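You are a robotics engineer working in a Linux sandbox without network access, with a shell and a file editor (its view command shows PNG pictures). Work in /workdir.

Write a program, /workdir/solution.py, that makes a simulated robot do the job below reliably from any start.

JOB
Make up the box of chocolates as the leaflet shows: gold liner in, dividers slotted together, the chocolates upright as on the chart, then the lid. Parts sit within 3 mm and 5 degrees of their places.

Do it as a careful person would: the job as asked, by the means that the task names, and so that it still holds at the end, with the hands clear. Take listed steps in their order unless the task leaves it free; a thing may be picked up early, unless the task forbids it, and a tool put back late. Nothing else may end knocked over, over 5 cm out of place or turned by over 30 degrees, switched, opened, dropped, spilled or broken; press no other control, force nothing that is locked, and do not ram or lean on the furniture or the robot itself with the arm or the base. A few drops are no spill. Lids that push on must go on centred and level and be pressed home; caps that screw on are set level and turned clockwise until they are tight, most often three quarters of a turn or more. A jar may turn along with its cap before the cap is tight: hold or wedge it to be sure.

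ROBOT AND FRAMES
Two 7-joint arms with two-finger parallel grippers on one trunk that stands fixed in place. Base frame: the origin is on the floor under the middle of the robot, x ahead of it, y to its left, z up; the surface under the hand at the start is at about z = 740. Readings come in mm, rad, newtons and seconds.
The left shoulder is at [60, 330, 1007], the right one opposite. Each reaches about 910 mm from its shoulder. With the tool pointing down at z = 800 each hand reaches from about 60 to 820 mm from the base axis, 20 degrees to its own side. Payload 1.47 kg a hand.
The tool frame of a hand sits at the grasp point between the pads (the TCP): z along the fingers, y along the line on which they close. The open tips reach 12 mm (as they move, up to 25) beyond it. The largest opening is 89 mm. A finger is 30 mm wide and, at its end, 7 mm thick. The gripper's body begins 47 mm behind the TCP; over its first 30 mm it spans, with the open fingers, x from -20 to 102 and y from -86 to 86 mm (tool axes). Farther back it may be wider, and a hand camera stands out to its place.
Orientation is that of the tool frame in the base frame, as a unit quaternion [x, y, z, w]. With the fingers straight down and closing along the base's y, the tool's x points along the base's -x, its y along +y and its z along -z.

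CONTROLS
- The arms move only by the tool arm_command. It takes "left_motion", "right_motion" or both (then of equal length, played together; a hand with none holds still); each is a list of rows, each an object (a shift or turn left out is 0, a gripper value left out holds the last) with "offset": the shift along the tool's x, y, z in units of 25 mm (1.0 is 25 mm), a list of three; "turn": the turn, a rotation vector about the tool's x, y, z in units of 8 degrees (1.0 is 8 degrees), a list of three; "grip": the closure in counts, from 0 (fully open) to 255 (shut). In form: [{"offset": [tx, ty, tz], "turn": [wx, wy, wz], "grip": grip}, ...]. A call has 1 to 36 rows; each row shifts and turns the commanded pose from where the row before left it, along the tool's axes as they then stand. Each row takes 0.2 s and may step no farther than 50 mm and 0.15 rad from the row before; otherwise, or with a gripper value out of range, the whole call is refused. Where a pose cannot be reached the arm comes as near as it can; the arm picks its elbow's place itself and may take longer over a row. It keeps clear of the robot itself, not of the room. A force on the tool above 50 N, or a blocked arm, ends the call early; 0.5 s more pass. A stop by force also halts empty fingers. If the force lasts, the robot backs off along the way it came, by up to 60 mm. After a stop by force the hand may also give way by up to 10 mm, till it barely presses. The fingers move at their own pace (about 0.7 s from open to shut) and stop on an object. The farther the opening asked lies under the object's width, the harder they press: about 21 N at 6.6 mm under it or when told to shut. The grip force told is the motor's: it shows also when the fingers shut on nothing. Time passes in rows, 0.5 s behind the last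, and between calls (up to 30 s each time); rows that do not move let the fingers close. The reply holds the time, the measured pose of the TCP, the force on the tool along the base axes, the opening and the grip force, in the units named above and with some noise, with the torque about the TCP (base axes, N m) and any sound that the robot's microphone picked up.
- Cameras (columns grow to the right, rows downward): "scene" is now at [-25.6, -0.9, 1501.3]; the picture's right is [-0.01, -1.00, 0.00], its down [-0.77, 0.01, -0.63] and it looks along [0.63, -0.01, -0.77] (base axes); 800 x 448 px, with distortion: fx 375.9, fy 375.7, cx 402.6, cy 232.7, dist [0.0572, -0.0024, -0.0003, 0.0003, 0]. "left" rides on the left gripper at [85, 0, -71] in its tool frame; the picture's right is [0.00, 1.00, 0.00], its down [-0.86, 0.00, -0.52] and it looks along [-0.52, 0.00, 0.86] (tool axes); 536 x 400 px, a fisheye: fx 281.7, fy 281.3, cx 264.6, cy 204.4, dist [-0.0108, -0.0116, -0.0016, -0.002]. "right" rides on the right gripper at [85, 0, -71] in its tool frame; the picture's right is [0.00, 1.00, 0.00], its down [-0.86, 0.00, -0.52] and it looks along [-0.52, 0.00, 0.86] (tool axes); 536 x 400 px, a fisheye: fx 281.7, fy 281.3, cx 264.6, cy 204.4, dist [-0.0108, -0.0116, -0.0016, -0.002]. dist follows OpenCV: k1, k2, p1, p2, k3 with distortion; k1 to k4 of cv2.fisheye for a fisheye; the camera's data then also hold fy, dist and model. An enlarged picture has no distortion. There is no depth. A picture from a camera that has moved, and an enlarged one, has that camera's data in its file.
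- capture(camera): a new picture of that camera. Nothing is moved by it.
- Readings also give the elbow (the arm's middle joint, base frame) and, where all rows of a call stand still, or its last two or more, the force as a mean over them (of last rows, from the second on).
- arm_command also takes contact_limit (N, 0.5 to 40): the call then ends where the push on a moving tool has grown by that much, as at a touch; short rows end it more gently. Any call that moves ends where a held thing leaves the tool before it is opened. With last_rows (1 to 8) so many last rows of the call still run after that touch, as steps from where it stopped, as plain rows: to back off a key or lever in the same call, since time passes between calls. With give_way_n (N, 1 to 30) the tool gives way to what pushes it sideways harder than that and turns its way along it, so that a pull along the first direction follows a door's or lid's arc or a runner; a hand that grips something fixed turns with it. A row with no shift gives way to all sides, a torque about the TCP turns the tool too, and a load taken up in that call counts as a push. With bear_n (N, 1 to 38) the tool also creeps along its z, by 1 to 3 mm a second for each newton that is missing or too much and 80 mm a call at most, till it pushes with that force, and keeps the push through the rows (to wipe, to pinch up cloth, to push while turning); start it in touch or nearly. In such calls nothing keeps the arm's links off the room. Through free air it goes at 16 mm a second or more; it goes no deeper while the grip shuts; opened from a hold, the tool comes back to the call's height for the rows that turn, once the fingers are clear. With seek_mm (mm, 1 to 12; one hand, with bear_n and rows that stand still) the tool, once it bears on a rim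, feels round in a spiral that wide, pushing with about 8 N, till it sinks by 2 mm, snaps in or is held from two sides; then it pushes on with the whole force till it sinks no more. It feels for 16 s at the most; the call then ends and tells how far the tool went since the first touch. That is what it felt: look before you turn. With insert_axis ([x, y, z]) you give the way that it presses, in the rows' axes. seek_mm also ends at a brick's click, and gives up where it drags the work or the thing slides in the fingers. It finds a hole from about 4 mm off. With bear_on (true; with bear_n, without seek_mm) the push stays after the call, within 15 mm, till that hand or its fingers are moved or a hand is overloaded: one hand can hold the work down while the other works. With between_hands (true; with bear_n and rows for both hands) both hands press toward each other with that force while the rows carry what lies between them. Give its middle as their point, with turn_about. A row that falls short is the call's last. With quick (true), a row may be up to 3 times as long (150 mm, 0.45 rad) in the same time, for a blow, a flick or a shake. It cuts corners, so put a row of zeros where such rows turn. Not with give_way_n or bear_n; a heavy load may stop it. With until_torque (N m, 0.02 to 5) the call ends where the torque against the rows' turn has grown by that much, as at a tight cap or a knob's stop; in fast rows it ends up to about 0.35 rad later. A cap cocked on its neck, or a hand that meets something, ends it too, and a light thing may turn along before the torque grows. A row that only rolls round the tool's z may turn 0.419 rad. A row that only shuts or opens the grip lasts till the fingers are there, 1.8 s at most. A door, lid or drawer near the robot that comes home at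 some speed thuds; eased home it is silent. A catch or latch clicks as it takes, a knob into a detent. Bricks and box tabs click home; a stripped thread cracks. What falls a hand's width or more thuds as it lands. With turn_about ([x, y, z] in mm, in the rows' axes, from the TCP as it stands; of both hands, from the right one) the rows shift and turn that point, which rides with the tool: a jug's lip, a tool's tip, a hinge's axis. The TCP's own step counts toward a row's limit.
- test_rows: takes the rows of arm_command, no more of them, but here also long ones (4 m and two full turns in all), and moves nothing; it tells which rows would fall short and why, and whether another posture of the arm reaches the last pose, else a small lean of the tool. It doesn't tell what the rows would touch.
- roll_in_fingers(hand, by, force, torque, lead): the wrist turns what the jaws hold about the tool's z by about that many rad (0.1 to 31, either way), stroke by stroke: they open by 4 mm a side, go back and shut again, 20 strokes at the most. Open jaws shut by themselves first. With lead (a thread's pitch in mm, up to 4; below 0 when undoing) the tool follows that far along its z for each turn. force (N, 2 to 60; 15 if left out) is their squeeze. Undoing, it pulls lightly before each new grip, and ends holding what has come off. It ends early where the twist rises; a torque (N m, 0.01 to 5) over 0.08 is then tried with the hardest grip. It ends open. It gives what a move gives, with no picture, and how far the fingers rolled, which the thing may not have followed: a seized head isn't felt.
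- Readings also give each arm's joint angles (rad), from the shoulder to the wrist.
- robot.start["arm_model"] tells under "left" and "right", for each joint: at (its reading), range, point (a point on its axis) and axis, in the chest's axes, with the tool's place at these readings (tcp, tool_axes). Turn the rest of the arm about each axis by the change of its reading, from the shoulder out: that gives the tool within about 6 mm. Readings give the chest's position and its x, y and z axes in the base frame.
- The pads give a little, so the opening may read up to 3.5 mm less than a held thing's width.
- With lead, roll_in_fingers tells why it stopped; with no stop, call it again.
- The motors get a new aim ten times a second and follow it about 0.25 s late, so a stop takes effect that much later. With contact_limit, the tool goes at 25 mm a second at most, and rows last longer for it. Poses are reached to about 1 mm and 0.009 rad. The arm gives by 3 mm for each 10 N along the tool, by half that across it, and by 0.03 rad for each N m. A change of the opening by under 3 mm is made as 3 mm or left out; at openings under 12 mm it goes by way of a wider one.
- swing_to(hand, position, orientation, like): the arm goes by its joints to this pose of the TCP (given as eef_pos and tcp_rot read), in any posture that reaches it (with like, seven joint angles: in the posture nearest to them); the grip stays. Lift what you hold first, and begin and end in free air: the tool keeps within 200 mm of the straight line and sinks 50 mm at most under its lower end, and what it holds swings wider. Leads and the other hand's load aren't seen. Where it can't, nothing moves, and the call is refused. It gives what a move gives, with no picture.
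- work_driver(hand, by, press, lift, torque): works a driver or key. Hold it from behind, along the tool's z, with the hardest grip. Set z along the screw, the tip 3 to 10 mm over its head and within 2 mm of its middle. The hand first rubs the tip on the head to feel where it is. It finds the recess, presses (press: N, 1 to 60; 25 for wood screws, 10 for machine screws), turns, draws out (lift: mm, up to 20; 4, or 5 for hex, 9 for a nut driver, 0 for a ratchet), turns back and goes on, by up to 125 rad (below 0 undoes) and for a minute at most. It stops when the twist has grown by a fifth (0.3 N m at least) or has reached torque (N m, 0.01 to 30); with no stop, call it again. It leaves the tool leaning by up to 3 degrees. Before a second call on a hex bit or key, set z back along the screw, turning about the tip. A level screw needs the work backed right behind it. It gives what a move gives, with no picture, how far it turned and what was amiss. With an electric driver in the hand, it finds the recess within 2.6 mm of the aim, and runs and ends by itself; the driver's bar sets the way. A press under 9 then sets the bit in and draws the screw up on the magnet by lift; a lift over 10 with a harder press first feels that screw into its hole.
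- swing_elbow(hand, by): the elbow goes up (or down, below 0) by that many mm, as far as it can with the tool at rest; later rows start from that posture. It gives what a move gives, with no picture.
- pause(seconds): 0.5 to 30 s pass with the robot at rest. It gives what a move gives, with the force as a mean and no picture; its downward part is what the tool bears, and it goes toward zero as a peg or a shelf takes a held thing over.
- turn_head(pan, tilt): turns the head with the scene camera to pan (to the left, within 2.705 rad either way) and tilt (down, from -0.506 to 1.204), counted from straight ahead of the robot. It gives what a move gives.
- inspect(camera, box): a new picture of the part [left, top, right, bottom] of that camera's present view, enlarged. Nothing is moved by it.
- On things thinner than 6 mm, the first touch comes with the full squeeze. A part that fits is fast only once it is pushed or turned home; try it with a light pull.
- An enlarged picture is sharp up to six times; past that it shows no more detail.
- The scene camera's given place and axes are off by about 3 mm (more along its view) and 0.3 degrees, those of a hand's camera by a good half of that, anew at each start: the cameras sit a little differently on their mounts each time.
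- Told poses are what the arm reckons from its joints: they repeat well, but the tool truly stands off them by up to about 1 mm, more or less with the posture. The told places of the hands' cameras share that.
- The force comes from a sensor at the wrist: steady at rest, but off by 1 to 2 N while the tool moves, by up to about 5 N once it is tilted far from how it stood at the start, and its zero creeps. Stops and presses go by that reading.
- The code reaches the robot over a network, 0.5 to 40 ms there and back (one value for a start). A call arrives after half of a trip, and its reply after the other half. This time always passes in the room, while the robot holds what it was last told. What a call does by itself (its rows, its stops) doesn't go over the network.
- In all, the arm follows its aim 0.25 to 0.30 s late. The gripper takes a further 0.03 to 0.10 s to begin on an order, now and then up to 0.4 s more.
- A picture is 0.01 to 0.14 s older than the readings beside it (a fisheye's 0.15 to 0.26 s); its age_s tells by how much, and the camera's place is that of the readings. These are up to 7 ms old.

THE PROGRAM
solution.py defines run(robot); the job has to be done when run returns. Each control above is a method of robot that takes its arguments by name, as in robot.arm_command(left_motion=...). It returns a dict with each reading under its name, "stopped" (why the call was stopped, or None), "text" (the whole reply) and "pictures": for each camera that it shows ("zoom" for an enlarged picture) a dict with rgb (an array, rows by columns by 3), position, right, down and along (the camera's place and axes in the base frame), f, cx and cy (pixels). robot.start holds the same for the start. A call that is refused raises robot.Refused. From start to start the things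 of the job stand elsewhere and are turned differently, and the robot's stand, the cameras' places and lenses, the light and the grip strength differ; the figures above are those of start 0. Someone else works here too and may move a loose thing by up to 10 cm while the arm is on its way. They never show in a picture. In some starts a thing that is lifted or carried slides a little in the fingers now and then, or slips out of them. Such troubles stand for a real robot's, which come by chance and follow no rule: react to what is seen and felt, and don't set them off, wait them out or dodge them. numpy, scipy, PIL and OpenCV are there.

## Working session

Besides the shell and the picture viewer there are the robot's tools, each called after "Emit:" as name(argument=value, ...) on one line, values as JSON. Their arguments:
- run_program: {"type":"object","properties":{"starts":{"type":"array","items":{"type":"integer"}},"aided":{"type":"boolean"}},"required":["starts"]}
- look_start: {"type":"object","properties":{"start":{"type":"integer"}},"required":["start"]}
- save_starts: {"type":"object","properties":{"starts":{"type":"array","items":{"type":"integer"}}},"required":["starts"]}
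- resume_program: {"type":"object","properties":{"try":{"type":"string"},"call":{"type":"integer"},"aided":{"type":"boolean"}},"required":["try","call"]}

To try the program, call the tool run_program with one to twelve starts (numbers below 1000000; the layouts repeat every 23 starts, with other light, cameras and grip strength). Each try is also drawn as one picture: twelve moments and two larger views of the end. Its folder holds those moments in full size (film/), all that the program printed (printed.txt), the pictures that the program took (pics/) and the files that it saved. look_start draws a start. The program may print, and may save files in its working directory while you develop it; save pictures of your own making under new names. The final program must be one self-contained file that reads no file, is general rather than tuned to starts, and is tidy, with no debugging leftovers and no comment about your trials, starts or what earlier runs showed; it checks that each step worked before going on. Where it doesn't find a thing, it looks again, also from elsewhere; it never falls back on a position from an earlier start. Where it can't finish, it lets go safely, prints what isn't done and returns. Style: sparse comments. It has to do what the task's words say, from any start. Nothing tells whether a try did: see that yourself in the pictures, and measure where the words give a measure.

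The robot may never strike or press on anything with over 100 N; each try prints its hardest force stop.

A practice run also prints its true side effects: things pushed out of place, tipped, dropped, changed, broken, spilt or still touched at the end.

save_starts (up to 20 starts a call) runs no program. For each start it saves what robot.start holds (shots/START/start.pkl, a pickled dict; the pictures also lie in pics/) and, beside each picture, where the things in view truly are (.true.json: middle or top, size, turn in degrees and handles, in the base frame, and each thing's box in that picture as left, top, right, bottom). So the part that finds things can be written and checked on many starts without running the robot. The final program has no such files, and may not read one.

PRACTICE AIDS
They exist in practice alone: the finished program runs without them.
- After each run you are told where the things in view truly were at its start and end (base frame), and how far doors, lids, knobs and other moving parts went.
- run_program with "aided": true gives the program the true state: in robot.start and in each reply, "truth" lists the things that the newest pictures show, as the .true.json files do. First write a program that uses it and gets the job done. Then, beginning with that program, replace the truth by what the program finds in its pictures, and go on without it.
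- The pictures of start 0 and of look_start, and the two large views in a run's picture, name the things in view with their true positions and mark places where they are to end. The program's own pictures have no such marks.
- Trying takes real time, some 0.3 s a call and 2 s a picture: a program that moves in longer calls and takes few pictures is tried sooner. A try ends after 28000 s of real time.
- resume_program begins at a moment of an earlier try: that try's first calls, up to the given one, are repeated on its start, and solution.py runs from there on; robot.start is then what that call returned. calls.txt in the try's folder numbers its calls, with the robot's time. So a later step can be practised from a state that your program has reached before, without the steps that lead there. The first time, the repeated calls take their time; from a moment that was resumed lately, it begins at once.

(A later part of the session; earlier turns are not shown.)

```bash
cd /workdir; cat -n src/f_job.py | sed -n 1,250p
```

```text
     1	
     2	
     3	# ---------------------------------------------------------------- the job
     4	
     5	CHART_ROWS = (('raspberry', 'white', 'green tea', 'dark'),
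     6	              ('gold foil', 'strawberry', 'strawberry', 'gold foil'),
     7	              ('dark', 'green tea', 'white', 'raspberry'))
     8	PITCH, BOX_FLOOR, LINER_FLOOR, OFF_CENTRE = 42.0, 3.6, 2.1, 2.6
     9	CELLS = [(kind, np.array([(column - 1.5) * PITCH, (1 - line) * PITCH, LINER_FLOOR + HEIGHT / 2]))
    10	         for line, kinds in enumerate(CHART_ROWS) for column, kind in enumerate(kinds)]
    11	DIVIDER_SEATS = ([pose([0, y, LINER_FLOOR]) for y in (-PITCH / 2, PITCH / 2)]
    12	                 + [pose([x, 0, LINER_FLOOR], np.pi / 2 * Z) for x in (0, -PITCH, PITCH)])
    13	
    14	
    15	class Job(Workplace):
    16	    stock_known = True
    17	
    18	    def easier(self, arm, T):
    19	        """Of a pose for the load and the same half turned, the one that suits the arm."""
    20	        def effort(T):
    21	            tool = T @ inv(arm.hold)
    22	            return 100 * (not arm.reaches(tool)) + abs(arm.split(tool)[6]) + arm.stretch(tool) / 200
    23	        return min((T, T @ HALF_TURN), key=effort)
    24	
    25	    def station_box(self):
    26	        """Sets the box on even ground that both arms reach."""
    27	        spots, far = self.free_spots((68 + 22, 89 + 22), self.box)
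    28	        if not len(spots):
    29	            return
    30	        spot = spots[np.argmin(far + 2 * np.maximum(450 - spots[:, 0], 0))]
    31	        arm = self.pick(self.box).arm
    32	        goal = self.easier(arm, pose(spot, np.pi / 2 * Z))
    33	        arm.go(shifted(arm.tool, 15 * Z))
    34	        self.see_load(arm, arm.look(self.box.outline(10)))
    35	        self.travel(arm, shifted(goal, 12 * Z) @ inv(arm.hold), 20.0)
    36	        arm.feel(-Z, 16)
    37	        self.let_go(arm)
    38	        self.box.pose = pose([*self.box.place[:2], spot[2]], yaw_of(self.box.pose) * Z)
    39	
    40	    def look_along(self, arm, over):
    41	        """A divider's end is hard to tell from what lies behind it, so it is pictured before three backgrounds."""
    42	        views, points = [], apply(inv(arm.tool), arm.load.outline(14))
    43	        points[:, 0] = np.maximum(points[:, 0], 0)
    44	        for T in (over @ pose(45 * X), over @ pose(-25 * X), over):
    45	            if arm.reaches(T):
    46	                before = arm.tool
    47	                self.travel(arm, T)
    48	                for view in views:
    49	                    view.move(arm.tool @ inv(before))
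    50	                views += arm.look(apply(arm.tool, points))
    51	        self.see_load(arm, views)
    52	        self.see_base(arm.look(self.liner.outline(6)), 1.5)
    53	
    54	    def look_past(self, arm, over):
    55	        """Liner and lid hide the base: they are held aside, turned as they will go on, to see both."""
    56	        views, across = [], unit(over[:3, 1] * [1, 1, 0])
    57	        bulge = (apply(over @ arm.hold, [0, 0, 0]) - over[:3, 3]) @ across
    58	        for side in (-1, 1):
    59	            T = shifted(over, 95 * side * across - 35 * unit(over[:3, 0] * [1, 1, 0]))
    60	            T = lifted(T, T[2, 3] + 6 - room(self.heights(6), apply(T, arm.bulk())))
    61	            if side * bulge > -10 and arm.stretch(T) < 640:
    62	                self.travel(arm, T, 5.0)
    63	                self.see_load(arm, arm.look(arm.load.outline(8)))
    64	                views += arm.look(self.box.outline(12))
    65	        self.see_base(views, 2.5)
    66	
    67	    def lower(self, arm, seat, hover, near, level):
    68	        """Brings the load over its seat on the base and feels its way down; tries again where it stands on a rim."""
    69	        thing = arm.load
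    70	        seat = inv(self.base.pose) @ self.easier(arm, self.base.pose @ seat)
    71	
    72	        def goal(rise, aside=(0, 0)):
    73	            return self.base.pose @ pose([*aside, rise]) @ seat @ inv(arm.hold)
    74	
    75	        for aside in 2 * max(near[:2]) * np.array([(0, 0), (0, 0), (1, 1), (-1, -1), (1, -1), (-1, 1)]):
    76	            if thing in self.dividers:
    77	                self.look_along(arm, goal(hover + 30))
    78	                arm.go(goal(hover + 4), goal(hover))
    79	                self.see_base(arm.look(self.liner.outline(6)), 0.3)
    80	            else:
    81	                self.look_past(arm, goal(hover + 6))
    82	                self.travel(arm, goal(hover), 0.0)
    83	                self.see_load(arm, arm.look(thing.outline(8)))
    84	            arm.trim(goal(hover, aside), near, level, 25)
    85	            arm.feel(-self.base.pose[:3, 2], hover + 6, 2.0, 1.2)
    86	            self.note('lowered', (inv(self.base.pose @ seat) @ thing.pose))
    87	            if apply(inv(self.base.pose @ seat), thing.place)[2] < 5:
    88	                return self.base.pose @ seat
    89	            arm.go(shifted(arm.tool, (goal(hover + 6) - arm.tool)[2, 3] * Z))
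    90	        raise Trouble(f"the {thing.name} doesn't go home")
    91	
    92	    def confirm(self, arm, thing, seat):
    93	        """Looks whether a part that has been let go sits in its place."""
    94	        views = self.behold(arm, thing.outline(16), 110, yaw_of(arm.tool), 60 if thing in self.dividers else 30)
    95	        thing.pose, quality = sure_fit(views, thing.shape, seat, [1, 1, 1.5, 0.015, 0.015, 0.01], self.covers(thing))
    96	        miss = (thing.outline() - apply(seat, thing.shape.corners)) @ self.base.pose[:3, :3]
    97	        self.note('confirm', abs(miss).max(0), quality)
    98	        if quality < 0.65 or abs(miss).max() > 3.5:
    99	            raise Trouble(f"the {thing.name} doesn't sit right")
   100	        self.packed.append(thing)
   101	
   102	    def fit_liner(self):
   103	        arm = self.pick(self.liner).arm
   104	        seat = self.lower(arm, pose(BOX_FLOOR * Z), 14.0, [0.3, 0.3, 1.0], [0.007, 0.007, 0.003])
   105	        self.let_go(arm)
   106	        self.confirm(arm, self.liner, seat)
   107	        self.liner.pose = pose([*self.liner.place[:2], seat[2, 3]], yaw_of(self.liner.pose) * Z) if self.is_level(self.box) else self.liner.pose
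   108	
   109	    def resting_line(self, point, yaw, half):
   110	        """The line in space, borne by the things under it, that shows at this point and yaw of the map."""
   111	        steps, heights = np.linspace(-1, 1, 41), self.heights(2)
   112	        seen = line = point + np.outer(steps * half, heading(yaw))
   113	        for _ in range(2):
   114	            slope, level = optimize.linprog([0, 1], -np.vander(steps, 2), -heights[cells(line)], bounds=(None, None)).x
   115	            line = np.array([self.survey.seen_at(p, z + 5) - 5 * Z for p, z in zip(seen, level + slope * steps)])
   116	        along = unit(line[-1] - line[0])
   117	        return pose(line[20], np.arctan2(along[1], along[0]) * Z) @ pose(turn=-np.arcsin(along[2]) * Y)
   118	
   119	    def seek(self, divider):
   120	        """Finds a divider that has strayed, by what has changed on the table since it stood in the rack."""
   121	        before, gone = self.before
   122	        divider.pose, best, found = None, 0.0, None
   123	        self.racked = [other for other in self.racked if other is not divider]
   124	        self.fixed = self.survey.ground
   125	        lines = [(score, self.resting_line(point, yaw, divider.shape.hi[0]))
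   126	                 for point, yaw, score in self.survey.changes(before, gone, (gone.place + self.box.place) / 2)]
   127	        self.fixed = self.survey.clutter(self.things)
   128	        taken = [other.pose for other in self.dividers if other is not divider]
   129	        for score, line in sorted(lines + [(0.6, gone.pose)], key=lambda line: -line[0]):
   130	            near = Thing(divider.shape, line)
   131	            views = self.look_twice(near.outline(25), 110, yaw_of(line), 60)
   132	            T, quality = fit_strip(views, divider.shape, line, self.covers(near), taken)
   133	            self.note('seek', line[:3, 3], np.degrees(yaw_of(line)), score, '->', apply(T, 9 * Z), np.degrees([yaw_of(T), angle(T[:3, 2], Z)]), quality)
   134	            if quality > 0.7 and quality + score / 3 > best:
   135	                found, best = (T, views), quality + score / 3
   136	            if quality > 0.85:
   137	                break
   138	        if found is None:
   139	            raise Trouble(f"the {divider.name} doesn't show")
   140	        if self.lid.pose is not None:
   141	            T, quality = fit(found[1], LID, self.lid.pose, [2, 2, 0.5, 0.003, 0.003, 0.015], self.covers(self.lid))
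   142	            self.lid.pose = T if quality > 0.75 else self.lid.pose
   143	        divider.pose = found[0]
   144	        self.fixed = self.survey.clutter(self.things)
   145	
   146	    def drag(self, divider):
   147	        """Where the fingers have no room beside a lying divider, they press on it and slide it; returns whether they did."""
   148	        bare, tight, wide = (self.heights(margin, [divider]) for margin in (0, 2, 2 if self.mishaps < 4 else 6))
   149	        along, middle = unit(divider.pose[:3, 0] * [1, 1, 0]), divider.middle
   150	        body, spots = apply(divider.pose, skin(divider.shape.blocks, 4.0)), middle + np.outer([0, -25, 25, -50, 50], divider.pose[:3, 0])
   151	        shifts = [a * along + b * np.cross(Z, along) for a in (0, -30, 30, -60, 60) for b in (0, -8, 8, -16, 16, -30, 30)]
   152	        arm, least = self.nearest(middle), min(room(bare, body), 0) - 1.5
   153	        for shift in sorted(shifts, key=np.linalg.norm):
   154	            hands = [apply(pinch(spot + shift, side * along, 0, 18, 0), hand_points(24)) for spot in spots for side in (-1, 1)]
   155	            if max(room(wide, hand) for hand in hands) < -2.3 or min(room(bare, body + shift * share) for share in (0.5, 1)) < least:
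   156	                continue
   157	            if not shift.any():
   158	                return False
   159	            for T in [pinch(spot + 2 * unit(shift), side * along, 0, 0, -1) for spot in spots for side in (-1, 1)]:
   160	                if arm.reaches(T) and min(room(tight, apply(shifted(T, shift * share), hand_points(0))) for share in (0, 1)) > -1:
   161	                    self.note('drag', shift)
   162	                    arm.grip(0)
   163	                    self.travel(arm, shifted(T, 14 * Z), 5.0)
   164	                    arm.feel(-Z, 19)
   165	                    arm.play([row()] * 3 + [row(shift @ arm.tool[:3, :3] / 16)] * 16 + [row()], bear_n=4)
   166	                    arm.go(shifted(arm.tool, 30 * Z))
   167	                    return True
   168	        return False
   169	
   170	    def hand_over(self, giver):
   171	        """The other hand takes a divider that is held by its long edges; the hands lean toward each other."""
   172	        divider, taker = giver.load, next(arm for arm in self.arms if arm is not giver)
   173	        self.see_load(giver, giver.look(divider.outline(8)))
   174	        grasps = [g for g in face_grasps(np.eye(4)) if abs(g.tool[0, 3] - inv(giver.hold)[0, 3]) > 37 and g.tool[2, 2] < -0.999]
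   175	        spots, far = self.free_spots((20, 20), divider)
   176	        heights, options = self.heights(12), []
   177	        for spot in spots[np.argsort(far + 2 * np.maximum(450 - spots[:, 0], 0))[:600:100]]:
   178	            for yaw in np.add.outer([0, np.pi], [-0.5, 0, 0.5]).ravel():
   179	                T = pose(spot, yaw * Z) @ pose(turn=np.pi / 4 * giver.sign * np.sign(np.cos(yaw)) * X)
   180	                for grasp in grasps:
   181	                    tools = {giver: T @ inv(giver.hold), taker: T @ grasp.tool}
   182	                    rise = 20 - min(room(heights, apply(tool, arm.bulk())) for arm, tool in tools.items())
   183	                    tools = {arm: shifted(tool, rise * Z) for arm, tool in tools.items()}
   184	                    if all(arm.reaches(tool) and arm.sign * tool[1, 2] < -0.3 for arm, tool in tools.items()):
   185	                        cost = grasp.cost + rise / 30 + sum(abs(arm.split(tool)[6]) for arm, tool in tools.items())
   186	                        options.append((cost, len(options), tools[giver], grasp))
   187	        if not options:
   188	            raise Trouble('there is no room to pass the divider on')
   189	        _, _, tool, grasp = min(options)
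   190	        self.travel(giver, tool)
   191	        inside = grasp.tool
   192	        taker.grip(20)
   193	        taker.go(divider.pose @ inside @ pose(-150 * Z))
   194	        views = []
   195	        for step in ([-20, 0, -70], [0, 0, -45]):
   196	            taker.go(divider.pose @ inside @ pose(step))
   197	            views += taker.look(divider.outline(8))
   198	        hand = [(gripper(giver.opening), giver.tool, 1.0)]
   199	        T, quality = sure_fit(views, divider.shape, divider.pose, [1.5, 1, 1, 0.05, 0.01, 0.01], hand)
   200	        self.note('hand over', inv(divider.pose) @ T, quality, giver.split(giver.tool)[3:], taker.split(taker.tool)[3:])
   201	        divider.pose = T if quality > 0.7 else divider.pose
   202	        grasp.tool, grasp.arm = divider.pose @ inside, taker
   203	        taker.go(grasp.tool @ pose(-15 * Z))
   204	        taker.trim(grasp.tool @ pose(-15 * Z), 0.5)
   205	        taker.feel(taker.tool[:3, 2], 15, 3.0)
   206	        self.close_on(taker, divider, grasp)
   207	        giver.load = None
   208	        giver.grip(30)
   209	        giver.go(giver.tool @ pose(-120 * Z))
   210	        return taker
   211	
   212	    def lay_down(self, arm):
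   213	        """Sets a divider that is held askew on even ground: on its edge if it is the right way up, else to fall flat."""
   214	        divider = arm.load
   215	        spots, far = self.free_spots((36, 96), divider)
   216	        heights = self.heights(8)
   217	        level = pose(turn=0.55 * (divider.tilt > 1.5) * X) @ pose(turn=np.arctan(arm.hold[2, 0] / arm.hold[0, 0]) * Y)
   218	        for spot in spots[np.argsort(far + 2 * np.maximum(400 - spots[:, 0], 0))[::10]]:
   219	            for yaw in (-np.pi / 2, np.pi / 2):
   220	                T = tool_down([0, 0, 0], yaw) @ level
   221	                T = shifted(T, spot - apply(T @ arm.hold, 9 * Z))
   222	                rise = 12 - room(heights, apply(T, arm.bulk()))
   223	                if rise < 34 and arm.reaches(shifted(T, rise * Z)):
   224	                    self.travel(arm, shifted(T, rise * Z))
   225	                    arm.feel(-Z, 22)
   226	                    return self.let_go(arm, 30 if divider.tilt > 1.5 else 13)
   227	        raise Trouble('there is no room to lay the divider down')
   228	
   229	    def take_divider(self, divider):
   230	        """Returns the arm that holds the divider upright by its top edge."""
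   231	        if self.before is None:
   232	            self.before = Survey(self.overview()), Thing(divider.shape, divider.pose)
   233	        elif divider in self.racked and self.mishaps < 3:
   234	            self.find_rack()
   235	        elif not any(arm.load for arm in self.arms):
   236	            self.seek(divider)
   237	            if abs(divider.pose[2, 2]) < 0.4 and self.drag(divider):
   238	                raise Trouble(f'there was no room to take the {divider.name}')
   239	        grasp = self.pick(divider)
   240	        if grasp.turn is None:
   241	            return grasp.arm
   242	        if grasp.arm.opening > 15.5:
   243	            return self.hand_over(grasp.arm)
   244	        self.lay_down(grasp.arm)
   245	        raise Trouble(f'the {divider.name} was askew in the fingers')
   246	
   247	    def fit_divider(self, divider, seat):
   248	        arm = self.take_divider(divider)
   249	        across = abs((self.base.pose @ seat)[:3, 1])
   250	        near, level = (0.45 - 0.3 * across, 0.0015) if divider.shape is LONG else (0.3 + 0.2 * across, 0.005)
```

```bash
cd /workdir; cat -n src/f_job.py | sed -n 250,480p; cat dev/hook.py; cat dev/sm.sh dev/lg.sh
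```

```text
   250	        near, level = (0.45 - 0.3 * across, 0.0015) if divider.shape is LONG else (0.3 + 0.2 * across, 0.005)
   251	        seat = self.lower(arm, seat, 21.5, [*near[:2], 1.0], [0.007, 0.007, level])
   252	        self.let_go(arm)
   253	        self.confirm(arm, divider, seat)
   254	        divider.pose, self.before = seat, None
   255	
   256	    def cell(self, index):
   257	        return apply(self.liner.pose, CELLS[index][1])
   258	
   259	    def free_cells(self, kind, arm):
   260	        return [index for index, (wanted, _) in enumerate(CELLS)
   261	                if wanted == kind and index not in self.filled and arm.stretch(tool_down(self.cell(index) + 45 * Z, 0)) < 632
   262	                and all(self.holder(sweet) or np.linalg.norm((sweet.place - self.cell(index))[:2]) > 30 for sweet in self.sweets)]
   263	
   264	    def pack_chocolate(self, sweet):
   265	        grasp = self.pick(sweet)
   266	        arm = grasp.arm
   267	        free = self.free_cells(sweet.kind, arm)
   268	        if grasp.turn is not None or not free:
   269	            return self.set_aside(arm, grasp.turn or 0.0)
   270	        index = min(free, key=lambda i: np.linalg.norm(self.cell(i) - sweet.place))
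   271	        yaw = arm.outward(self.cell(index)) + np.clip(arm.split(arm.tool)[6], -1.6, 1.6)
   272	
   273	        def goal(rise):
   274	            T = tool_down([0, 0, 0], yaw)
   275	            T[:2, 3] = (self.cell(index) - apply(T @ arm.hold, [0, 0, 0]))[:2]
   276	            T[2, 3] = apply(self.liner.pose, CELLS[index][1] * [1, 1, 0] + LINER.hi[2] * Z)[2] + tip_reach(arm.opening) + rise
   277	            return T
   278	
   279	        self.travel(arm, goal(24))
   280	        self.see_base(arm.look(self.liner.outline(6)), 1.0)
   281	        self.see_load(arm, arm.look(sweet.outline(14)))
   282	        arm.go(goal(14))
   283	        arm.trim(goal(14), [0.4, 0.4, 1.0], 0.009)
   284	        if arm.feel(-Z, arm.tool[2, 3] - goal(1.2)[2, 3], 2.5) and arm.tool[2, 3] > goal(3.5)[2, 3]:
   285	            raise Trouble('the chocolate met something in the box')
   286	        self.note('release', inv(self.liner.pose @ pose(CELLS[index][1])) @ sweet.pose)
   287	        self.let_go(arm)
   288	        self.sweets.remove(sweet)
   289	        sweet.pose = pose(self.cell(index))
   290	        found = fit_chocolate(arm.look(sweet.outline(16)), sweet.place, [2.5, 2.5, 0.05], Z, 0.01)
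   291	        self.note('landed', inv(sweet.pose) @ found.pose, found.kind, found.quality)
   292	        if found.quality < 2.2 or np.linalg.norm(found.place - sweet.place) > OFF_CENTRE:
   293	            raise Trouble("a chocolate doesn't sit right in its cell")
   294	        self.filled[index] = sweet
   295	
   296	    def lift_out(self, sweet, index):
   297	        """Takes a chocolate out of a cell, which leaves the fingers barely room; a try that fails centres it."""
   298	        arm = self.nearest(sweet.place)
   299	        square = round((arm.outward(sweet.place) - yaw_of(self.liner.pose)) / (np.pi / 2))
   300	
   301	        def goal(rise, turn):
   302	            return tool_down(self.cell(index) + (tip_reach(26) + rise) * Z, yaw_of(self.liner.pose) + turn * np.pi / 2)
   303	
   304	        for turn in square + np.array([0, 1, 0, -1]):
   305	            arm.grip(24)
   306	            self.travel(arm, goal(40, turn), 5.0)
   307	            self.see_base(arm.look(self.liner.outline(6)), 1.5)
   308	            arm.go(goal(16, turn))
   309	            arm.trim(goal(16, turn), [0.3, 0.3, 1.0])
   310	            for _ in range(3):
   311	                arm.feel(-Z, arm.tool[2, 3] - goal(1, turn)[2, 3], 4.0, 1.0)
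   312	            if arm.tool[2, 3] < goal(5, turn)[2, 3]:
   313	                arm.grip(27.5)
   314	                arm.feel(-Z, arm.tool[2, 3] - goal(-2, turn)[2, 3], 10.0, 1.0)
   315	            arm.grip(17.5)
   316	            hold = inv(arm.tool) @ sweet.pose
   317	            arm.play([row(-3 * Z)] * 9 + [row()])
   318	            self.note('lift out', hold[:3, 3], arm.opening, arm.squeeze)
   319	            if arm.opening > 19.5:
   320	                hold[1, 3] = 0
   321	                arm.load, arm.hold, arm.width = sweet, hold, arm.opening
   322	                arm.grasp = Grasp(arm.tool, 24, arm.opening, 17.5, 0, turn=0.0)
   323	                arm.grasp.arm = arm
   324	                return
   325	        raise Trouble("a chocolate doesn't come out of its cell")
   326	
   327	    def cell_of(self, sweet, within):
   328	        return next((i for i in range(len(CELLS)) if (abs(sweet.place - self.cell(i)) < [within, within, 6]).all()), None)
   329	
   330	    def take_stock(self):
   331	        """Looks into every cell and, if a chocolate is missing, on and round the box. What lies wrong counts as loose."""
   332	        yaw = yaw_of(self.box.pose) % np.pi - np.pi / 2
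   333	        views = self.look_twice(self.box.outline(12), 150, yaw, 40)
   334	        self.see_base(views, 2.5)
   335	        eye, reach, fits = np.mean([view.place for view in views], 0), np.ptp(self.box.outline(), axis=0)[:2] / 2, []
   336	        for index in range(len(CELLS)):
   337	            fits += [fit_chocolate(views, self.cell(index), [3, 3, 0.05], Z, 0.01), fit_chocolate(views, self.cell(index), [3, 3, 1.5])]
   338	            fits[-2].quality += 0.5
   339	        found = distinct(fits, 2.0, eye)
   340	        self.sweets = [sweet for sweet in self.sweets if self.holder(sweet) or not self.over_box(sweet)]
   341	        if len(found) + len(self.sweets) < len(CELLS) or self.mishaps > 2:
   342	            views = self.look_twice(self.box.outline(50), 190, yaw, 50)
   343	            found = distinct(found + self.scan(views, self.box.middle, reach + 35), 2.0, eye)
   344	        self.filled, self.stock_known = {}, True
   345	        for sweet in found:
   346	            index = self.cell_of(sweet, OFF_CENTRE + 1)
   347	            self.note('stock', index, sweet.kind, sweet.place if index is None else sweet.place - self.cell(index), np.degrees(sweet.tilt), sweet.quality)
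   348	            if (index is not None and sweet.kind == CELLS[index][0] and sweet.tilt < 0.1
   349	                    and np.linalg.norm(sweet.place - self.cell(index)) < OFF_CENTRE):
   350	                self.filled[index] = sweet
   351	            else:
   352	                self.add(sweet)
   353	
   354	    def add(self, sweet):
   355	        self.sweets = [other for other in self.sweets if np.linalg.norm(other.place - sweet.place) > 19] + [sweet]
   356	
   357	    def search(self):
   358	        """Goes over the table with the hands' cameras, from where a thing was last lost, till a chocolate shows."""
   359	        places = [np.array([x, y, TABLE + 10]) for x in (370, 550, 730, 880) for y in (-500, -250, 0, 250, 500)]
   360	        reach = np.array([90, 125, 0])
   361	        for place in [self.lost_at * [1, 1, 0] + TABLE * Z] + sorted(places, key=lambda p: np.linalg.norm(p - self.lost_at)):
   362	            with contextlib.suppress(Trouble):
   363	                views = self.look_twice(corners(place - 1.2 * reach, place + 1.2 * reach), 190, 0.0, 40)
   364	                self.sweets = [sweet for sweet in self.scan(views, place, reach) if not self.over_box(sweet)]
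   365	            if self.sweets:
   366	                return
   367	        raise Trouble("the next chocolate doesn't show")
   368	
   369	    def over_box(self, sweet):
   370	        return (abs(apply(inv(self.box.pose), sweet.place)) < BOX.hi)[:2].all()
   371	
   372	    def set_aside(self, arm, turn):
   373	        """Puts a chocolate down on even ground that both arms reach, turned by so much about the fingers' axis."""
   374	        sweet = arm.load
   375	        spots, far = self.free_spots((34, 34), sweet)
   376	        cost = np.linalg.norm(spots - sweet.place, axis=1) + 20 * np.maximum(far - 660, 0)
   377	        pitch = np.arctan2(arm.grasp.tool[2, 0], -arm.grasp.tool[2, 2]) + turn
   378	        heights, wide = self.heights(2), self.heights(10)
   379	        for spot in spots[np.argsort(cost)[:2000:8]]:
   380	            for twist in (0, 0.8, -0.8, 1.6, -1.6):
   381	                T = tool_down(spot, arm.outward(spot) + twist) @ pose(turn=pitch * Y)
   382	                T = shifted(T, (spot - apply(T @ arm.hold, [0, 0, 0])) * [1, 1, 0])
   383	                T = shifted(T, (1.5 - room(heights, apply(T, arm.bulk()))) * Z)
   384	                low = apply(T @ arm.hold, [0, 0, 0])[2] - spot[2] < 21
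   385	                if low and arm.reaches(T) and room(wide, apply(T, arm.bulk())) > 0.5:
   386	                    self.travel(arm, shifted(T, 14 * Z))
   387	                    arm.feel(-Z, 14)
   388	                    self.let_go(arm)
   389	                    axis = sweet.pose[:3, 2] if sweet.tilt > 0.8 else Z
   390	                    sweet.pose = Chocolate([*sweet.place[:2], spot[2] + HEIGHT / 2], axis).pose
   391	                    return
   392	        raise Trouble('there is no room to set a chocolate down')
   393	
   394	    def fit_lid(self):
   395	        arm = self.pick(self.lid).arm
   396	        seat = self.lower(arm, pose((13 - BOX_FLOOR) * Z), 17.0, [0.3, 0.3, 1.0], [0.007, 0.007, 0.003])
   397	        for force in (4, 8):
   398	            arm.feel(-Z, 5, force, 1.0)
   399	            self.note('pressed', inv(seat) @ self.lid.pose, arm.force)
   400	        self.let_go(arm)
   401	        self.confirm(arm, self.lid, seat)
   402	
   403	    def note(self, *a):
   404	        pass
   405	
   406	    def next_chocolate(self):
   407	        if self.mishaps or not self.stock_known:
   408	            self.take_stock()
   409	        if len(self.filled) == len(CELLS):
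   410	            return
   411	        if not self.sweets:
   412	            self.search()
   413	        sweet = min(self.sweets, key=lambda sweet: -np.inf if self.holder(sweet) else
   414	                    np.linalg.norm(sweet.place - self.box.place) + 100 * max(self.mishaps - 1, 0) * RANDOM.random())
   415	        if self.over_box(sweet) and not self.holder(sweet):
   416	            self.stock_known = False
   417	            if self.cell_of(sweet, 14) is not None:
   418	                self.lift_out(sweet, self.cell_of(sweet, 14))
   419	        self.pack_chocolate(sweet)
   420	
   421	    def pack_chocolates(self):
   422	        for _ in range(60):
   423	            self.attempt(self.next_chocolate)
   424	            if len(self.filled) == len(CELLS):
   425	                self.attempt(self.take_stock)
   426	                if len(self.filled) == len(CELLS):
   427	                    return
   428	        raise Trouble("the chocolates don't come right")
   429	
   430	    def attempt(self, step, *arguments):
   431	        """Runs a step; after a mishap it looks at the table again and starts the step anew."""
   432	        for count in range(10):
   433	            self.mishaps = count
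   434	            try:
   435	                if count:
   436	                    self.recover()
   437	                return step(*arguments)
   438	            except (Trouble, self.robot.Refused) as trouble:
   439	                self.note('TROUBLE', trouble)
   440	                reason = str(trouble)
   441	        raise Trouble(reason)
   442	
   443	    def put_down(self, arm):
   444	        """Sets down whatever the hand still holds, and takes the hand clear."""
   445	        if arm.holds():
   446	            spots, far = self.free_spots((arm.load.shape.hi[0] + 15,) * 2, arm.load)
   447	            if len(spots):
   448	                T = tool_down(spots[far.argmin()] + 90 * Z, arm.outward(spots[far.argmin()]))
   449	                self.travel(arm, T)
   450	            arm.feel(-Z, arm.tool[2, 3] - TABLE)
   451	            self.let_go(arm)
   452	        arm.load = None
   453	        self.park(arm)
   454	
   455	    def work(self):
   456	        steps = [('finding the parts', self.attempt, self.begin), ('setting the box ready', self.attempt, self.station_box),
   457	                 ('the liner', self.attempt, self.fit_liner),
   458	                 *[('a ' + divider.name, self.attempt, self.fit_divider, divider, seat) for divider, seat in zip(self.dividers, DIVIDER_SEATS)],
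   459	                 ('the chocolates', self.pack_chocolates), ('the lid', self.attempt, self.fit_lid)]
   460	        try:
   461	            while steps:
   462	                steps[0][1](*steps[0][2:])
   463	                steps.pop(0)
   464	            print('The box is made up.')
   465	        except Trouble as trouble:
   466	            print(f'Not done, as {trouble}:', ', '.join(step[0] for step in steps))
   467	        for arm in sorted(self.arms, key=lambda arm: arm.load is None):
   468	            with contextlib.suppress(Trouble, self.robot.Refused):
   469	                self.put_down(arm)
   470	
   471	
   472	def run(robot):
   473	    Job(robot).work()


# ======== dev hooks
import sys, pickle, time, json, glob, os, traceback
np.set_printoptions(precision=2, suppress=True, linewidth=220)
NOW = {'t': 0, 'n': 0, 'fits': []}
_read = Arm.read
def _r(self, reply):
    _read(self, reply); self.reply = reply; NOW['t'] = reply['time_s']
    if reply.get('stopped'): log('   stop', self.side, reply['stopped'][:110], self.tool[:3, 3], 'F', self.force, 'w', self.opening)
Arm.read = _r
def log(*a):
    print('%5.0f' % NOW['t'], *[show(x) if isinstance(x, np.ndarray) and x.shape == (4, 4) else round(float(x), 2) if isinstance(x, (float, np.floating)) else x for x in a])
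def keep(name, obj):
    pickle.dump(obj, open(name + '.pkl', 'wb'))
def vdump(v):
    return dict(rgb=v.rgb.astype(np.uint8), f=v.f, centre=v.centre, T=v.T, screens=[(s.blocks, p) for s, p in v.screens])
def show(T):
    return '%s %s' % (np.round(T[:3, 3], 2), np.round(np.degrees(rotvec(T)), 2))
def sname(shape):
    return next((k for k, v in globals().items() if v is shape), None)
def truth():
    layout = int(os.getcwd().split('start')[-1].split('_')[0].split('/')[0]) % 23
    seen = {}
    for f in glob.glob(f'/workdir/shots/{layout}/pics/*.true.json'):
        for t in json.load(open(f))['things']: seen[(t['name'], tuple(t['centre']))] = t
    return [seen[k] for k in sorted(seen)]
_fit, _fitc = sure_fit, fit_chocolate
def dump(**k):
    NOW['n'] += 1
    os.makedirs('fits', exist_ok=True)
    for v in k['views']:
        v['rgb'] = cv2.imencode('.jpg', v['rgb'], [cv2.IMWRITE_JPEG_QUALITY, 97, cv2.IMWRITE_JPEG_SAMPLING_FACTOR, cv2.IMWRITE_JPEG_SAMPLING_FACTOR_444])[1]
    keep('fits/%d' % NOW['n'], k)
    return '#%d' % NOW['n']
def sure_fit(views, shape, T, spread, others=(), pivot=None):
    r = _fit(views, shape, T, spread, others, pivot)
    who = sys._getframe(1).f_code.co_name
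    if sname(shape) and who not in ('find', 'find_board'):
        n = dump(views=[vdump(v) for v in views], shape=sname(shape), T=T, spread=spread, pivot=pivot, others=[(sname(s) or s.blocks, p, m) for s, p, m in others], result=r)
        log('   fit', n, who, sname(shape), inv(T) @ r[0] if pivot is None else inv(pivot) @ r[0] @ inv(T) @ pivot, 'q', r[1])
    return r
def fit_chocolate(views, centre, spread, axis=None, lean=0.2, count=700):
    r = _fitc(views, centre, spread, axis, lean, count)
    who = sys._getframe(1).f_code.co_name
    if who not in ('find_chocolates', 'scan', '<listcomp>') and not (who == 'take_stock' and NOW.get('stock') is views):
        NOW['stock'] = views
        n = dump(views=[vdump(v) for v in views], shape='SWEET', T=np.array(centre), spread=spread, axis=axis, lean=lean, result=(r.pose, r.quality))
        log('   fit', n, who, r.kind, r.place, r.place - centre, 'tilt %.0f' % np.degrees(r.tilt), 'q', r.quality)
    return r
def _note(self, *a):
    log(' ', *a)
    if a[0] == 'TROUBLE':
        NOW['troubles'] = NOW.get('troubles', 0) + 1
        if NOW['troubles'] > NOW.get('limit', 11): raise RuntimeError('too many troubles')
Job.note = _note
def wrap(cls, name, after=None):
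    f = getattr(cls, name)
    def g(self, *a, **k):
        if after is None: log(name, *[x.name for x in a if isinstance(x, Thing)], *[x.place for x in a if isinstance(x, Thing) and x.pose is not None])
        r = f(self, *a, **k)
        if after: after(self, r, *a)
        return r
    setattr(cls, name, g)
_strip = fit_strip
def fit_strip(views, shape, line, others, taken):
    t0 = time.time(); r = _strip(views, shape, line, others, taken)
    log('   fit', dump(views=[vdump(v) for v in views], shape=sname(shape), line=line, taken=taken, truth=NOW.get('truth'), others=[(sname(s) or s.blocks, p, m) for s, p, m in others], result=r), 'strip', '%.0f s' % (time.time() - t0))
    return r
for _n in ('hand_over', 'lay_down', 'lift_out', 'take_stock', 'search', 'look_elsewhere', 'station_box', 'fit_liner', 'fit_divider', 'pack_chocolate', 'set_aside', 'fit_lid'): wrap(Job, _n)
wrap(Job, 'look_round', lambda s, r, *a: log('look_round', len(s.sweets), 'box', s.box.pose, 'board', s.board))
wrap(Job, 'pick', lambda s, g, *a: log('  picked', g.arm.side, 'w', g.arm.opening, 'N', g.arm.squeeze, 'split', g.arm.split(g.tool)[3:], 'stretch %.0f' % g.arm.stretch(g.tool), 'turn', g.turn))
def _kept(s, r, *a):
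    NOW['sv'] = NOW.get('sv', 0) + 1
    keep('survey%d' % NOW['sv'], dict(views=[vdump(v) for v in s.survey.views], board=s.board, before=s.before and ([vdump(v) for v in s.before[0].views], sname(s.before[1].shape), s.before[1].pose), things=[(t.name, t.pose, t in s.packed) for t in s.things]))
wrap(Job, 'look_round', _kept)
_trim = Arm.trim
def trim(self, goal, *a, **k):
    t = NOW['t']; r = _trim(self, goal, *a, **k)
    if NOW['t'] - t > 5 or not r: log('   trim', r, '%.0fs' % (NOW['t'] - t), goal[:3, 3] - self.tool[:3, 3], 1000 * rotvec(goal @ inv(self.tool)))
    return r
Arm.trim = trim
_raise = Arm.raise_elbow
def raise_elbow(self, sway):
    e, t, T = self.elbow, NOW['t'], self.tool; _raise(self, sway)
    if NOW['t'] > t: log('   elbow', self.side, e, self.elbow, '%.1fs' % (NOW['t'] - t), gap(T, self.tool)[0], self.reply[self.side + '_joint angles'])
Arm.raise_elbow = raise_elbow
_scan = Job.scan
def scan(self, views, middle, reach):
    t0 = time.time(); r = _scan(self, views, middle, reach)
    n = dump(views=[vdump(v) for v in views], shape='SCAN', middle=middle, reach=reach, truth=NOW.get('truth'))
    log('   scan', n, '%.0f s' % (time.time() - t0), [(s.kind, s.place.round().tolist(), round(np.degrees(s.tilt)), round(float(s.quality), 1)) for s in r if self.cell_of(s, 3) is None])
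    return r
Job.scan = scan
_look = Arm.look
def look(self, points):
    before = self.tool; r = _look(self, points)
    if NOW.get('v'): log('      look', inv(before) @ r[0].tool, inv(before) @ r[-1].tool, len(r))
    return r
Arm.look = look
_run = run
def run(robot):
    sys.stdout = open('log.txt', 'w', buffering=1)
    inspect = robot.inspect
    def looked(**k):
        r = inspect(**k); NOW['truth'] = r.get('truth'); return r
    robot.inspect = looked
    t0 = time.time()
    try:
        _run(robot)
    except Exception:
        traceback.print_exc(file=sys.stdout)
    log('end, real %.0f s' % (time.time() - t0))
#!/bin/bash
# sm.sh RUNPREFIX : summary
for d in /workdir/runs/$1*; do echo "== ${d##*/} lowered $(grep -c lowered $d/log.txt) aside $(grep -c set_aside $d/log.txt) $(tail -1 $d/log.txt)"; grep "TROUBLE\|Error\|made up\|Not done\|DROP\|  drag\|hand_over$\|lay_down\|lift_out\|search$\|look_elsewhere" $d/log.txt | cut -c1-110; done
#!/bin/bash
# lg.sh RUNDIR-prefix [from-pattern] : log without fits
for d in /workdir/runs/$1*; do echo "== $d"; sed -n "/${2:-.}/,\$p" $d/log.txt | grep -v "^ *File\|^    [ ~^]*$\|${3:-fit #}" | sed 's/stopped in row \([0-9]*\) ([a-z]* hand): the force on the tool changed by as much as was asked; the commanded[^[]*/touch \1 /' | cut -c1-170; done
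```

```bash
cd /workdir; dev/sm.sh 039; dev/lg.sh 039_start123 'fit_lid' 'zzzz' | head -90
```

```text
== 039_start116 lowered 8 aside 4   871 end, real 730 s
The box is made up.
== 039_start119 lowered 10 aside 49  1936 end, real 1403 s
  110   TROUBLE the box is not where it was
  818   TROUBLE no hand can take the chocolate
  839   TROUBLE no hand can take the chocolate
Not done, as the chocolates don't come right: the chocolates, the lid
== 039_start120 lowered 9 aside 8   984 end, real 818 s
The box is made up.
== 039_start123 lowered 14 aside 5  1054 end, real 922 s
  982   TROUBLE the lid doesn't go home
The box is made up.
== 039_start124 lowered 7 aside 2  1273 end, real 1208 s
  688   TROUBLE no hand can take the chocolate
  718   TROUBLE no hand can take the chocolate
  747   TROUBLE no hand can take the chocolate
  803   TROUBLE no hand can take the chocolate
  861   TROUBLE no hand can take the chocolate
  918   TROUBLE no hand can take the chocolate
  975   TROUBLE no hand can take the chocolate
 1035   TROUBLE no hand can take the chocolate
 1157   TROUBLE no hand can take the chocolate
 1188   TROUBLE no hand can take the chocolate
 1219   TROUBLE no hand can take the chocolate
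 1273   TROUBLE no hand can take the chocolate
    self.note('TROUBLE', trouble)
    if NOW['troubles'] > NOW.get('limit', 11): raise RuntimeError('too many troubles')
RuntimeError: too many troubles
== 039_start125 lowered 7 aside 2   818 end, real 727 s
The box is made up.
== 039_start126 lowered 7 aside 4   893 end, real 738 s
The box is made up.
== 039_start127 lowered 7 aside 3   894 end, real 748 s
  654   TROUBLE the chocolate slipped in the fingers
  768   TROUBLE a chocolate is not where it was
The box is made up.
== 039_start128 lowered 6 aside 4  2054 end, real 2198 s
  765 search
  840   TROUBLE no hand can take the chocolate
  883 search
  970   TROUBLE no hand can take the chocolate
 1013 search
 1110   TROUBLE no hand can take the chocolate
 1153 search
 1235   TROUBLE no hand can take the chocolate
 1277 search
 1372   TROUBLE no hand can take the chocolate
 1417 search
 1511   TROUBLE no hand can take the chocolate
 1555 search
 1641   TROUBLE no hand can take the chocolate
 1685 search
 1772   TROUBLE no hand can take the chocolate
 1816 search
 1901   TROUBLE no hand can take the chocolate
 1943 search
 2034   TROUBLE no hand can take the chocolate
Not done, as no hand can take the chocolate: the chocolates, the lid
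== 039_start129 lowered 8 aside 4   907 end, real 738 s
The box is made up.
== 039_start130 lowered 10 aside 0  1078 end, real 1075 s
   88   TROUBLE the liner slipped in the fingers
  296   TROUBLE the short divider slipped in the fingers
  363   drag [-8.    0.16  0.  ]
  386   TROUBLE there was no room to take the short divider
  438   TROUBLE the short divider is not in the fingers
  489   TROUBLE the fingers met something at the short divider
  553   TROUBLE the short divider slipped in the fingers
  626   drag [-8.   0.2  0. ]
  650   TROUBLE there was no room to take the short divider
  742   TROUBLE the short divider is not in the fingers
  768   drag [15.27 -4.79 -0.  ]
  792   TROUBLE there was no room to take the short divider
  842   TROUBLE the short divider is not in the fingers
  938 hand_over
 1060   TROUBLE the short divider doesn't go home
Not done, as the short divider doesn't go home: a short divider, a short divider, the chocolates, the lid
== 039_start131 lowered 8 aside 5   938 end, real 812 s
   54   TROUBLE the box slipped in the fingers
The box is made up.
== /workdir/runs/039_start123
  825 fit_lid
  832    fit #173 locate LID [0.94 1.85 0.21] [ 0.09  0.03 -0.08] q 0.97
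  836    fit #174 locate LID [-0.24  0.29 -0.04] [-0.09 -0.01  0.12] q 0.94
  845   picked right w 57.0 N 15.8 split [ 0.   -0.5   0.   -0.14] stretch 603 turn None
  851    fit #175 see_load LID [-0.56 -0.13  3.1 ] [ 0.41 -0.34 -0.04] q 0.83
  856    fit #176 see_load LID [-0.13  0.    0.09] [ 0.01  0.26 -0.08] q 0.87
  856    fit #177 see_base LINER [-0.1   0.29  0.38] [-0.01 -0.03  0.05] q 0.99
  860    fit #178 see_load LID [ 0.06 -0.   -0.02] [ 0.01 -0.03  0.01] q 0.88
  866    trim True 6s [-0.14  0.1  -0.69] [-2.32  2.63 -0.1 ]
  869    stop right touch 12 [388.1  -2.2 811.8] F [-1.1 -0.4 -0.8] w 57.3
  869   lowered [-0.22  0.63  5.79] [-0.04 -0.1   0.12]
  873    fit #179 see_load LID [0.02 0.02 0.02] [ 0.02 -0.04  0.02] q 0.86
  877    fit #180 see_load LID [-0.02 -0.09 -0.01] [-0.08  0.11 -0.04] q 0.88
  877    fit #181 see_base LINER [-0.06  0.2  -0.03] [-0.04 -0.05  0.02] q 0.99
  880    fit #182 see_load LID [ 0.03  0.06 -0.02] [ 0.04 -0.1   0.02] q 0.85
  899    trim True 19s [ 0.08 -0.15 -0.04] [ 3.19 -6.24 -0.48]
  902    stop right touch 13 [388.5  -2.3 811.1] F [-1.   0.2 -1. ] w 57.3
  902   lowered [-0.45  0.32  5.12] [0.36 0.18 0.03]
  906    fit #183 see_load LID [ 0.01 -0.    0.03] [ 0.01 -0.03  0.03] q 0.87
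  909    fit #184 see_load LID [-0.06  0.01  0.  ] [-0.02  0.1  -0.05] q 0.85
  909    fit #185 see_base LINER [-0.21  0.05 -0.19] [-0.03 -0.12  0.04] q 0.96
  913    fit #186 see_load LID [ 0.07 -0.    0.  ] [ 0.01 -0.04  0.06] q 0.87
  921    stop right touch 11 [387.7  -1.9 814.1] F [-0.8  0.3  0. ] w 57.0
  921   lowered [0.3  0.46 8.32] [-0.23  0.2   0.1 ]
  925    fit #187 see_load LID [ 0.04 -0.01 -0.02] [-0.02 -0.18  0.01] q 0.88
  929    fit #188 see_load LID [-0.05  0.03 -0.  ] [ 0.01  0.09 -0.02] q 0.85
  929    fit #189 see_base LINER [-0.14 -0.02  0.08] [ 0.08 -0.01 -0.09] q 0.93
  932    fit #190 see_load LID [ 0.09 -0.04  0.02] [-0.03 -0.05 -0.02] q 0.85
  939    stop right touch 11 [388.8  -2.7 813.1] F [-0.9  0.9 -1. ] w 57.0
  939   lowered [-0.24 -0.35  7.27] [0.08 0.09 0.  ]
  942    fit #191 see_load LID [-0.06  0.03 -0.01] [0.04 0.   0.02] q 0.86
  946    fit #192 see_load LID [-0.05  0.01 -0.04] [-0.    0.08 -0.03] q 0.86
  946    fit #193 see_base LINER [-0.01 -0.3  -0.22] [-0.02 -0.05 -0.08] q 0.96
  950    fit #194 see_load LID [0.07 0.   0.07] [-0.01 -0.03  0.05] q 0.83
  955    stop right touch 9 [388.5  -2.4 814.1] F [-0.9  0.6 -0.1] w 57.0
  955   lowered [0.08 0.35 8.43] [0.15 0.1  0.06]
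  959    fit #195 see_load LID [ 0.08 -0.02 -0.05] [-0.04 -0.07 -0.03] q 0.85
  963    fit #196 see_load LID [-0.02 -0.01 -0.02] [0.02 0.   0.02] q 0.85
  963    fit #197 see_base LINER [0.1  0.25 0.28] [0.   0.06 0.12] q 0.98
  966    fit #198 see_load LID [-0.04  0.03  0.1 ] [0.01 0.11 0.01] q 0.85
  978    trim True 12s [ 0.04 -0.25  0.44] [-1.13 -1.8   0.58]
  981    stop right touch 10 [387.5  -3.1 813.6] F [-1.   0.2 -0.1] w 57.0
  981   lowered [-0.66  1.04  7.65] [ 0.1  -0.04  0.08]
  982   TROUBLE the lid doesn't go home
  995    elbow right [-118.1 -426.2 1226. ] [ -76.1 -314.  1270.8] 1.3s 0.3 [-0.243, -0.642, -0.342, 2.475, -0.215, 1.285, 0.208]
  995 look_round 0 box [391.74  -1.49 740.03] [ 0.26 -0.28 90.18] board [745.33  30.37 739.97] [-0. -0. -0.]
  995 fit_lid
  995   picked right w 57.0 N 15.4 split [ 0.   -0.5   0.   -0.14] stretch 603 turn None
 1004    fit #199 see_load LID [-0.05 -0.03 -0.08] [-0.12 -0.07 -0.07] q 0.85
 1008    fit #200 see_load LID [-0.19  0.    0.01] [ 0.04  0.07 -0.01] q 0.86
 1008    fit #201 see_base LINER [-0.09  0.19  0.03] [-0.    0.04 -0.02] q 0.99
 1012    fit #202 see_load LID [ 0.03 -0.01  0.06] [-0.04 -0.1   0.05] q 0.85
 1018    trim True 6s [ 0.01 -0.07  0.15] [ 5.08 -1.55 -2.02]
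 1021    stop right touch 10 [388.   -3.3 813.9] F [-1.1  0.6 -0.2] w 57.0
 1021   lowered [-0.93  0.49  7.84] [0.09 0.18 0.14]
 1024    fit #203 see_load LID [-0.02 -0.01 -0.05] [-0.01 -0.05 -0.01] q 0.86
 1028    fit #204 see_load LID [-0.2   0.    0.02] [ 0.    0.06 -0.07] q 0.88
 1028    fit #205 see_base LINER [0.21 0.09 0.2 ] [ 0.02 -0.05  0.02] q 0.98
 1032    fit #206 see_load LID [ 0.11 -0.01  0.04] [-0.02 -0.09  0.02] q 0.86
 1040    stop right touch 13 [388.2  -2.2 809.9] F [-0.6 -0.3  0. ] w 57.3
 1040   lowered [0.06 0.01 3.6 ] [-0.22  0.11 -0.04]
 1042   pressed [ 0.04  0.11 -1.  ] [-0.1   0.11 -0.04] [-0.8  0.1 -0.3]
 1044    stop right touch 5 [388.1  -2.3 803.2] F [-1.1  0.1  1. ] w 57.3
 1044   pressed [-0.07  0.21 -3.1 ] [-0.1   0.11 -0.04] [-1.1  0.1  1. ]
 1049    fit #207 confirm LID [0.07 0.41 0.2 ] [-0.09  0.32 -0.11] q 0.96
 1049   confirm [0.42 0.65 0.8 ] 0.96
The box is made up.
 1054    elbow right [-106.  -539.9 1137.1] [ -99.  -373.1 1255. ] 1.4s 0.24 [-3.053, 0.728, 2.553, 2.457, -0.393, 1.342, 0.389]
 1054 end, real 922 s
```

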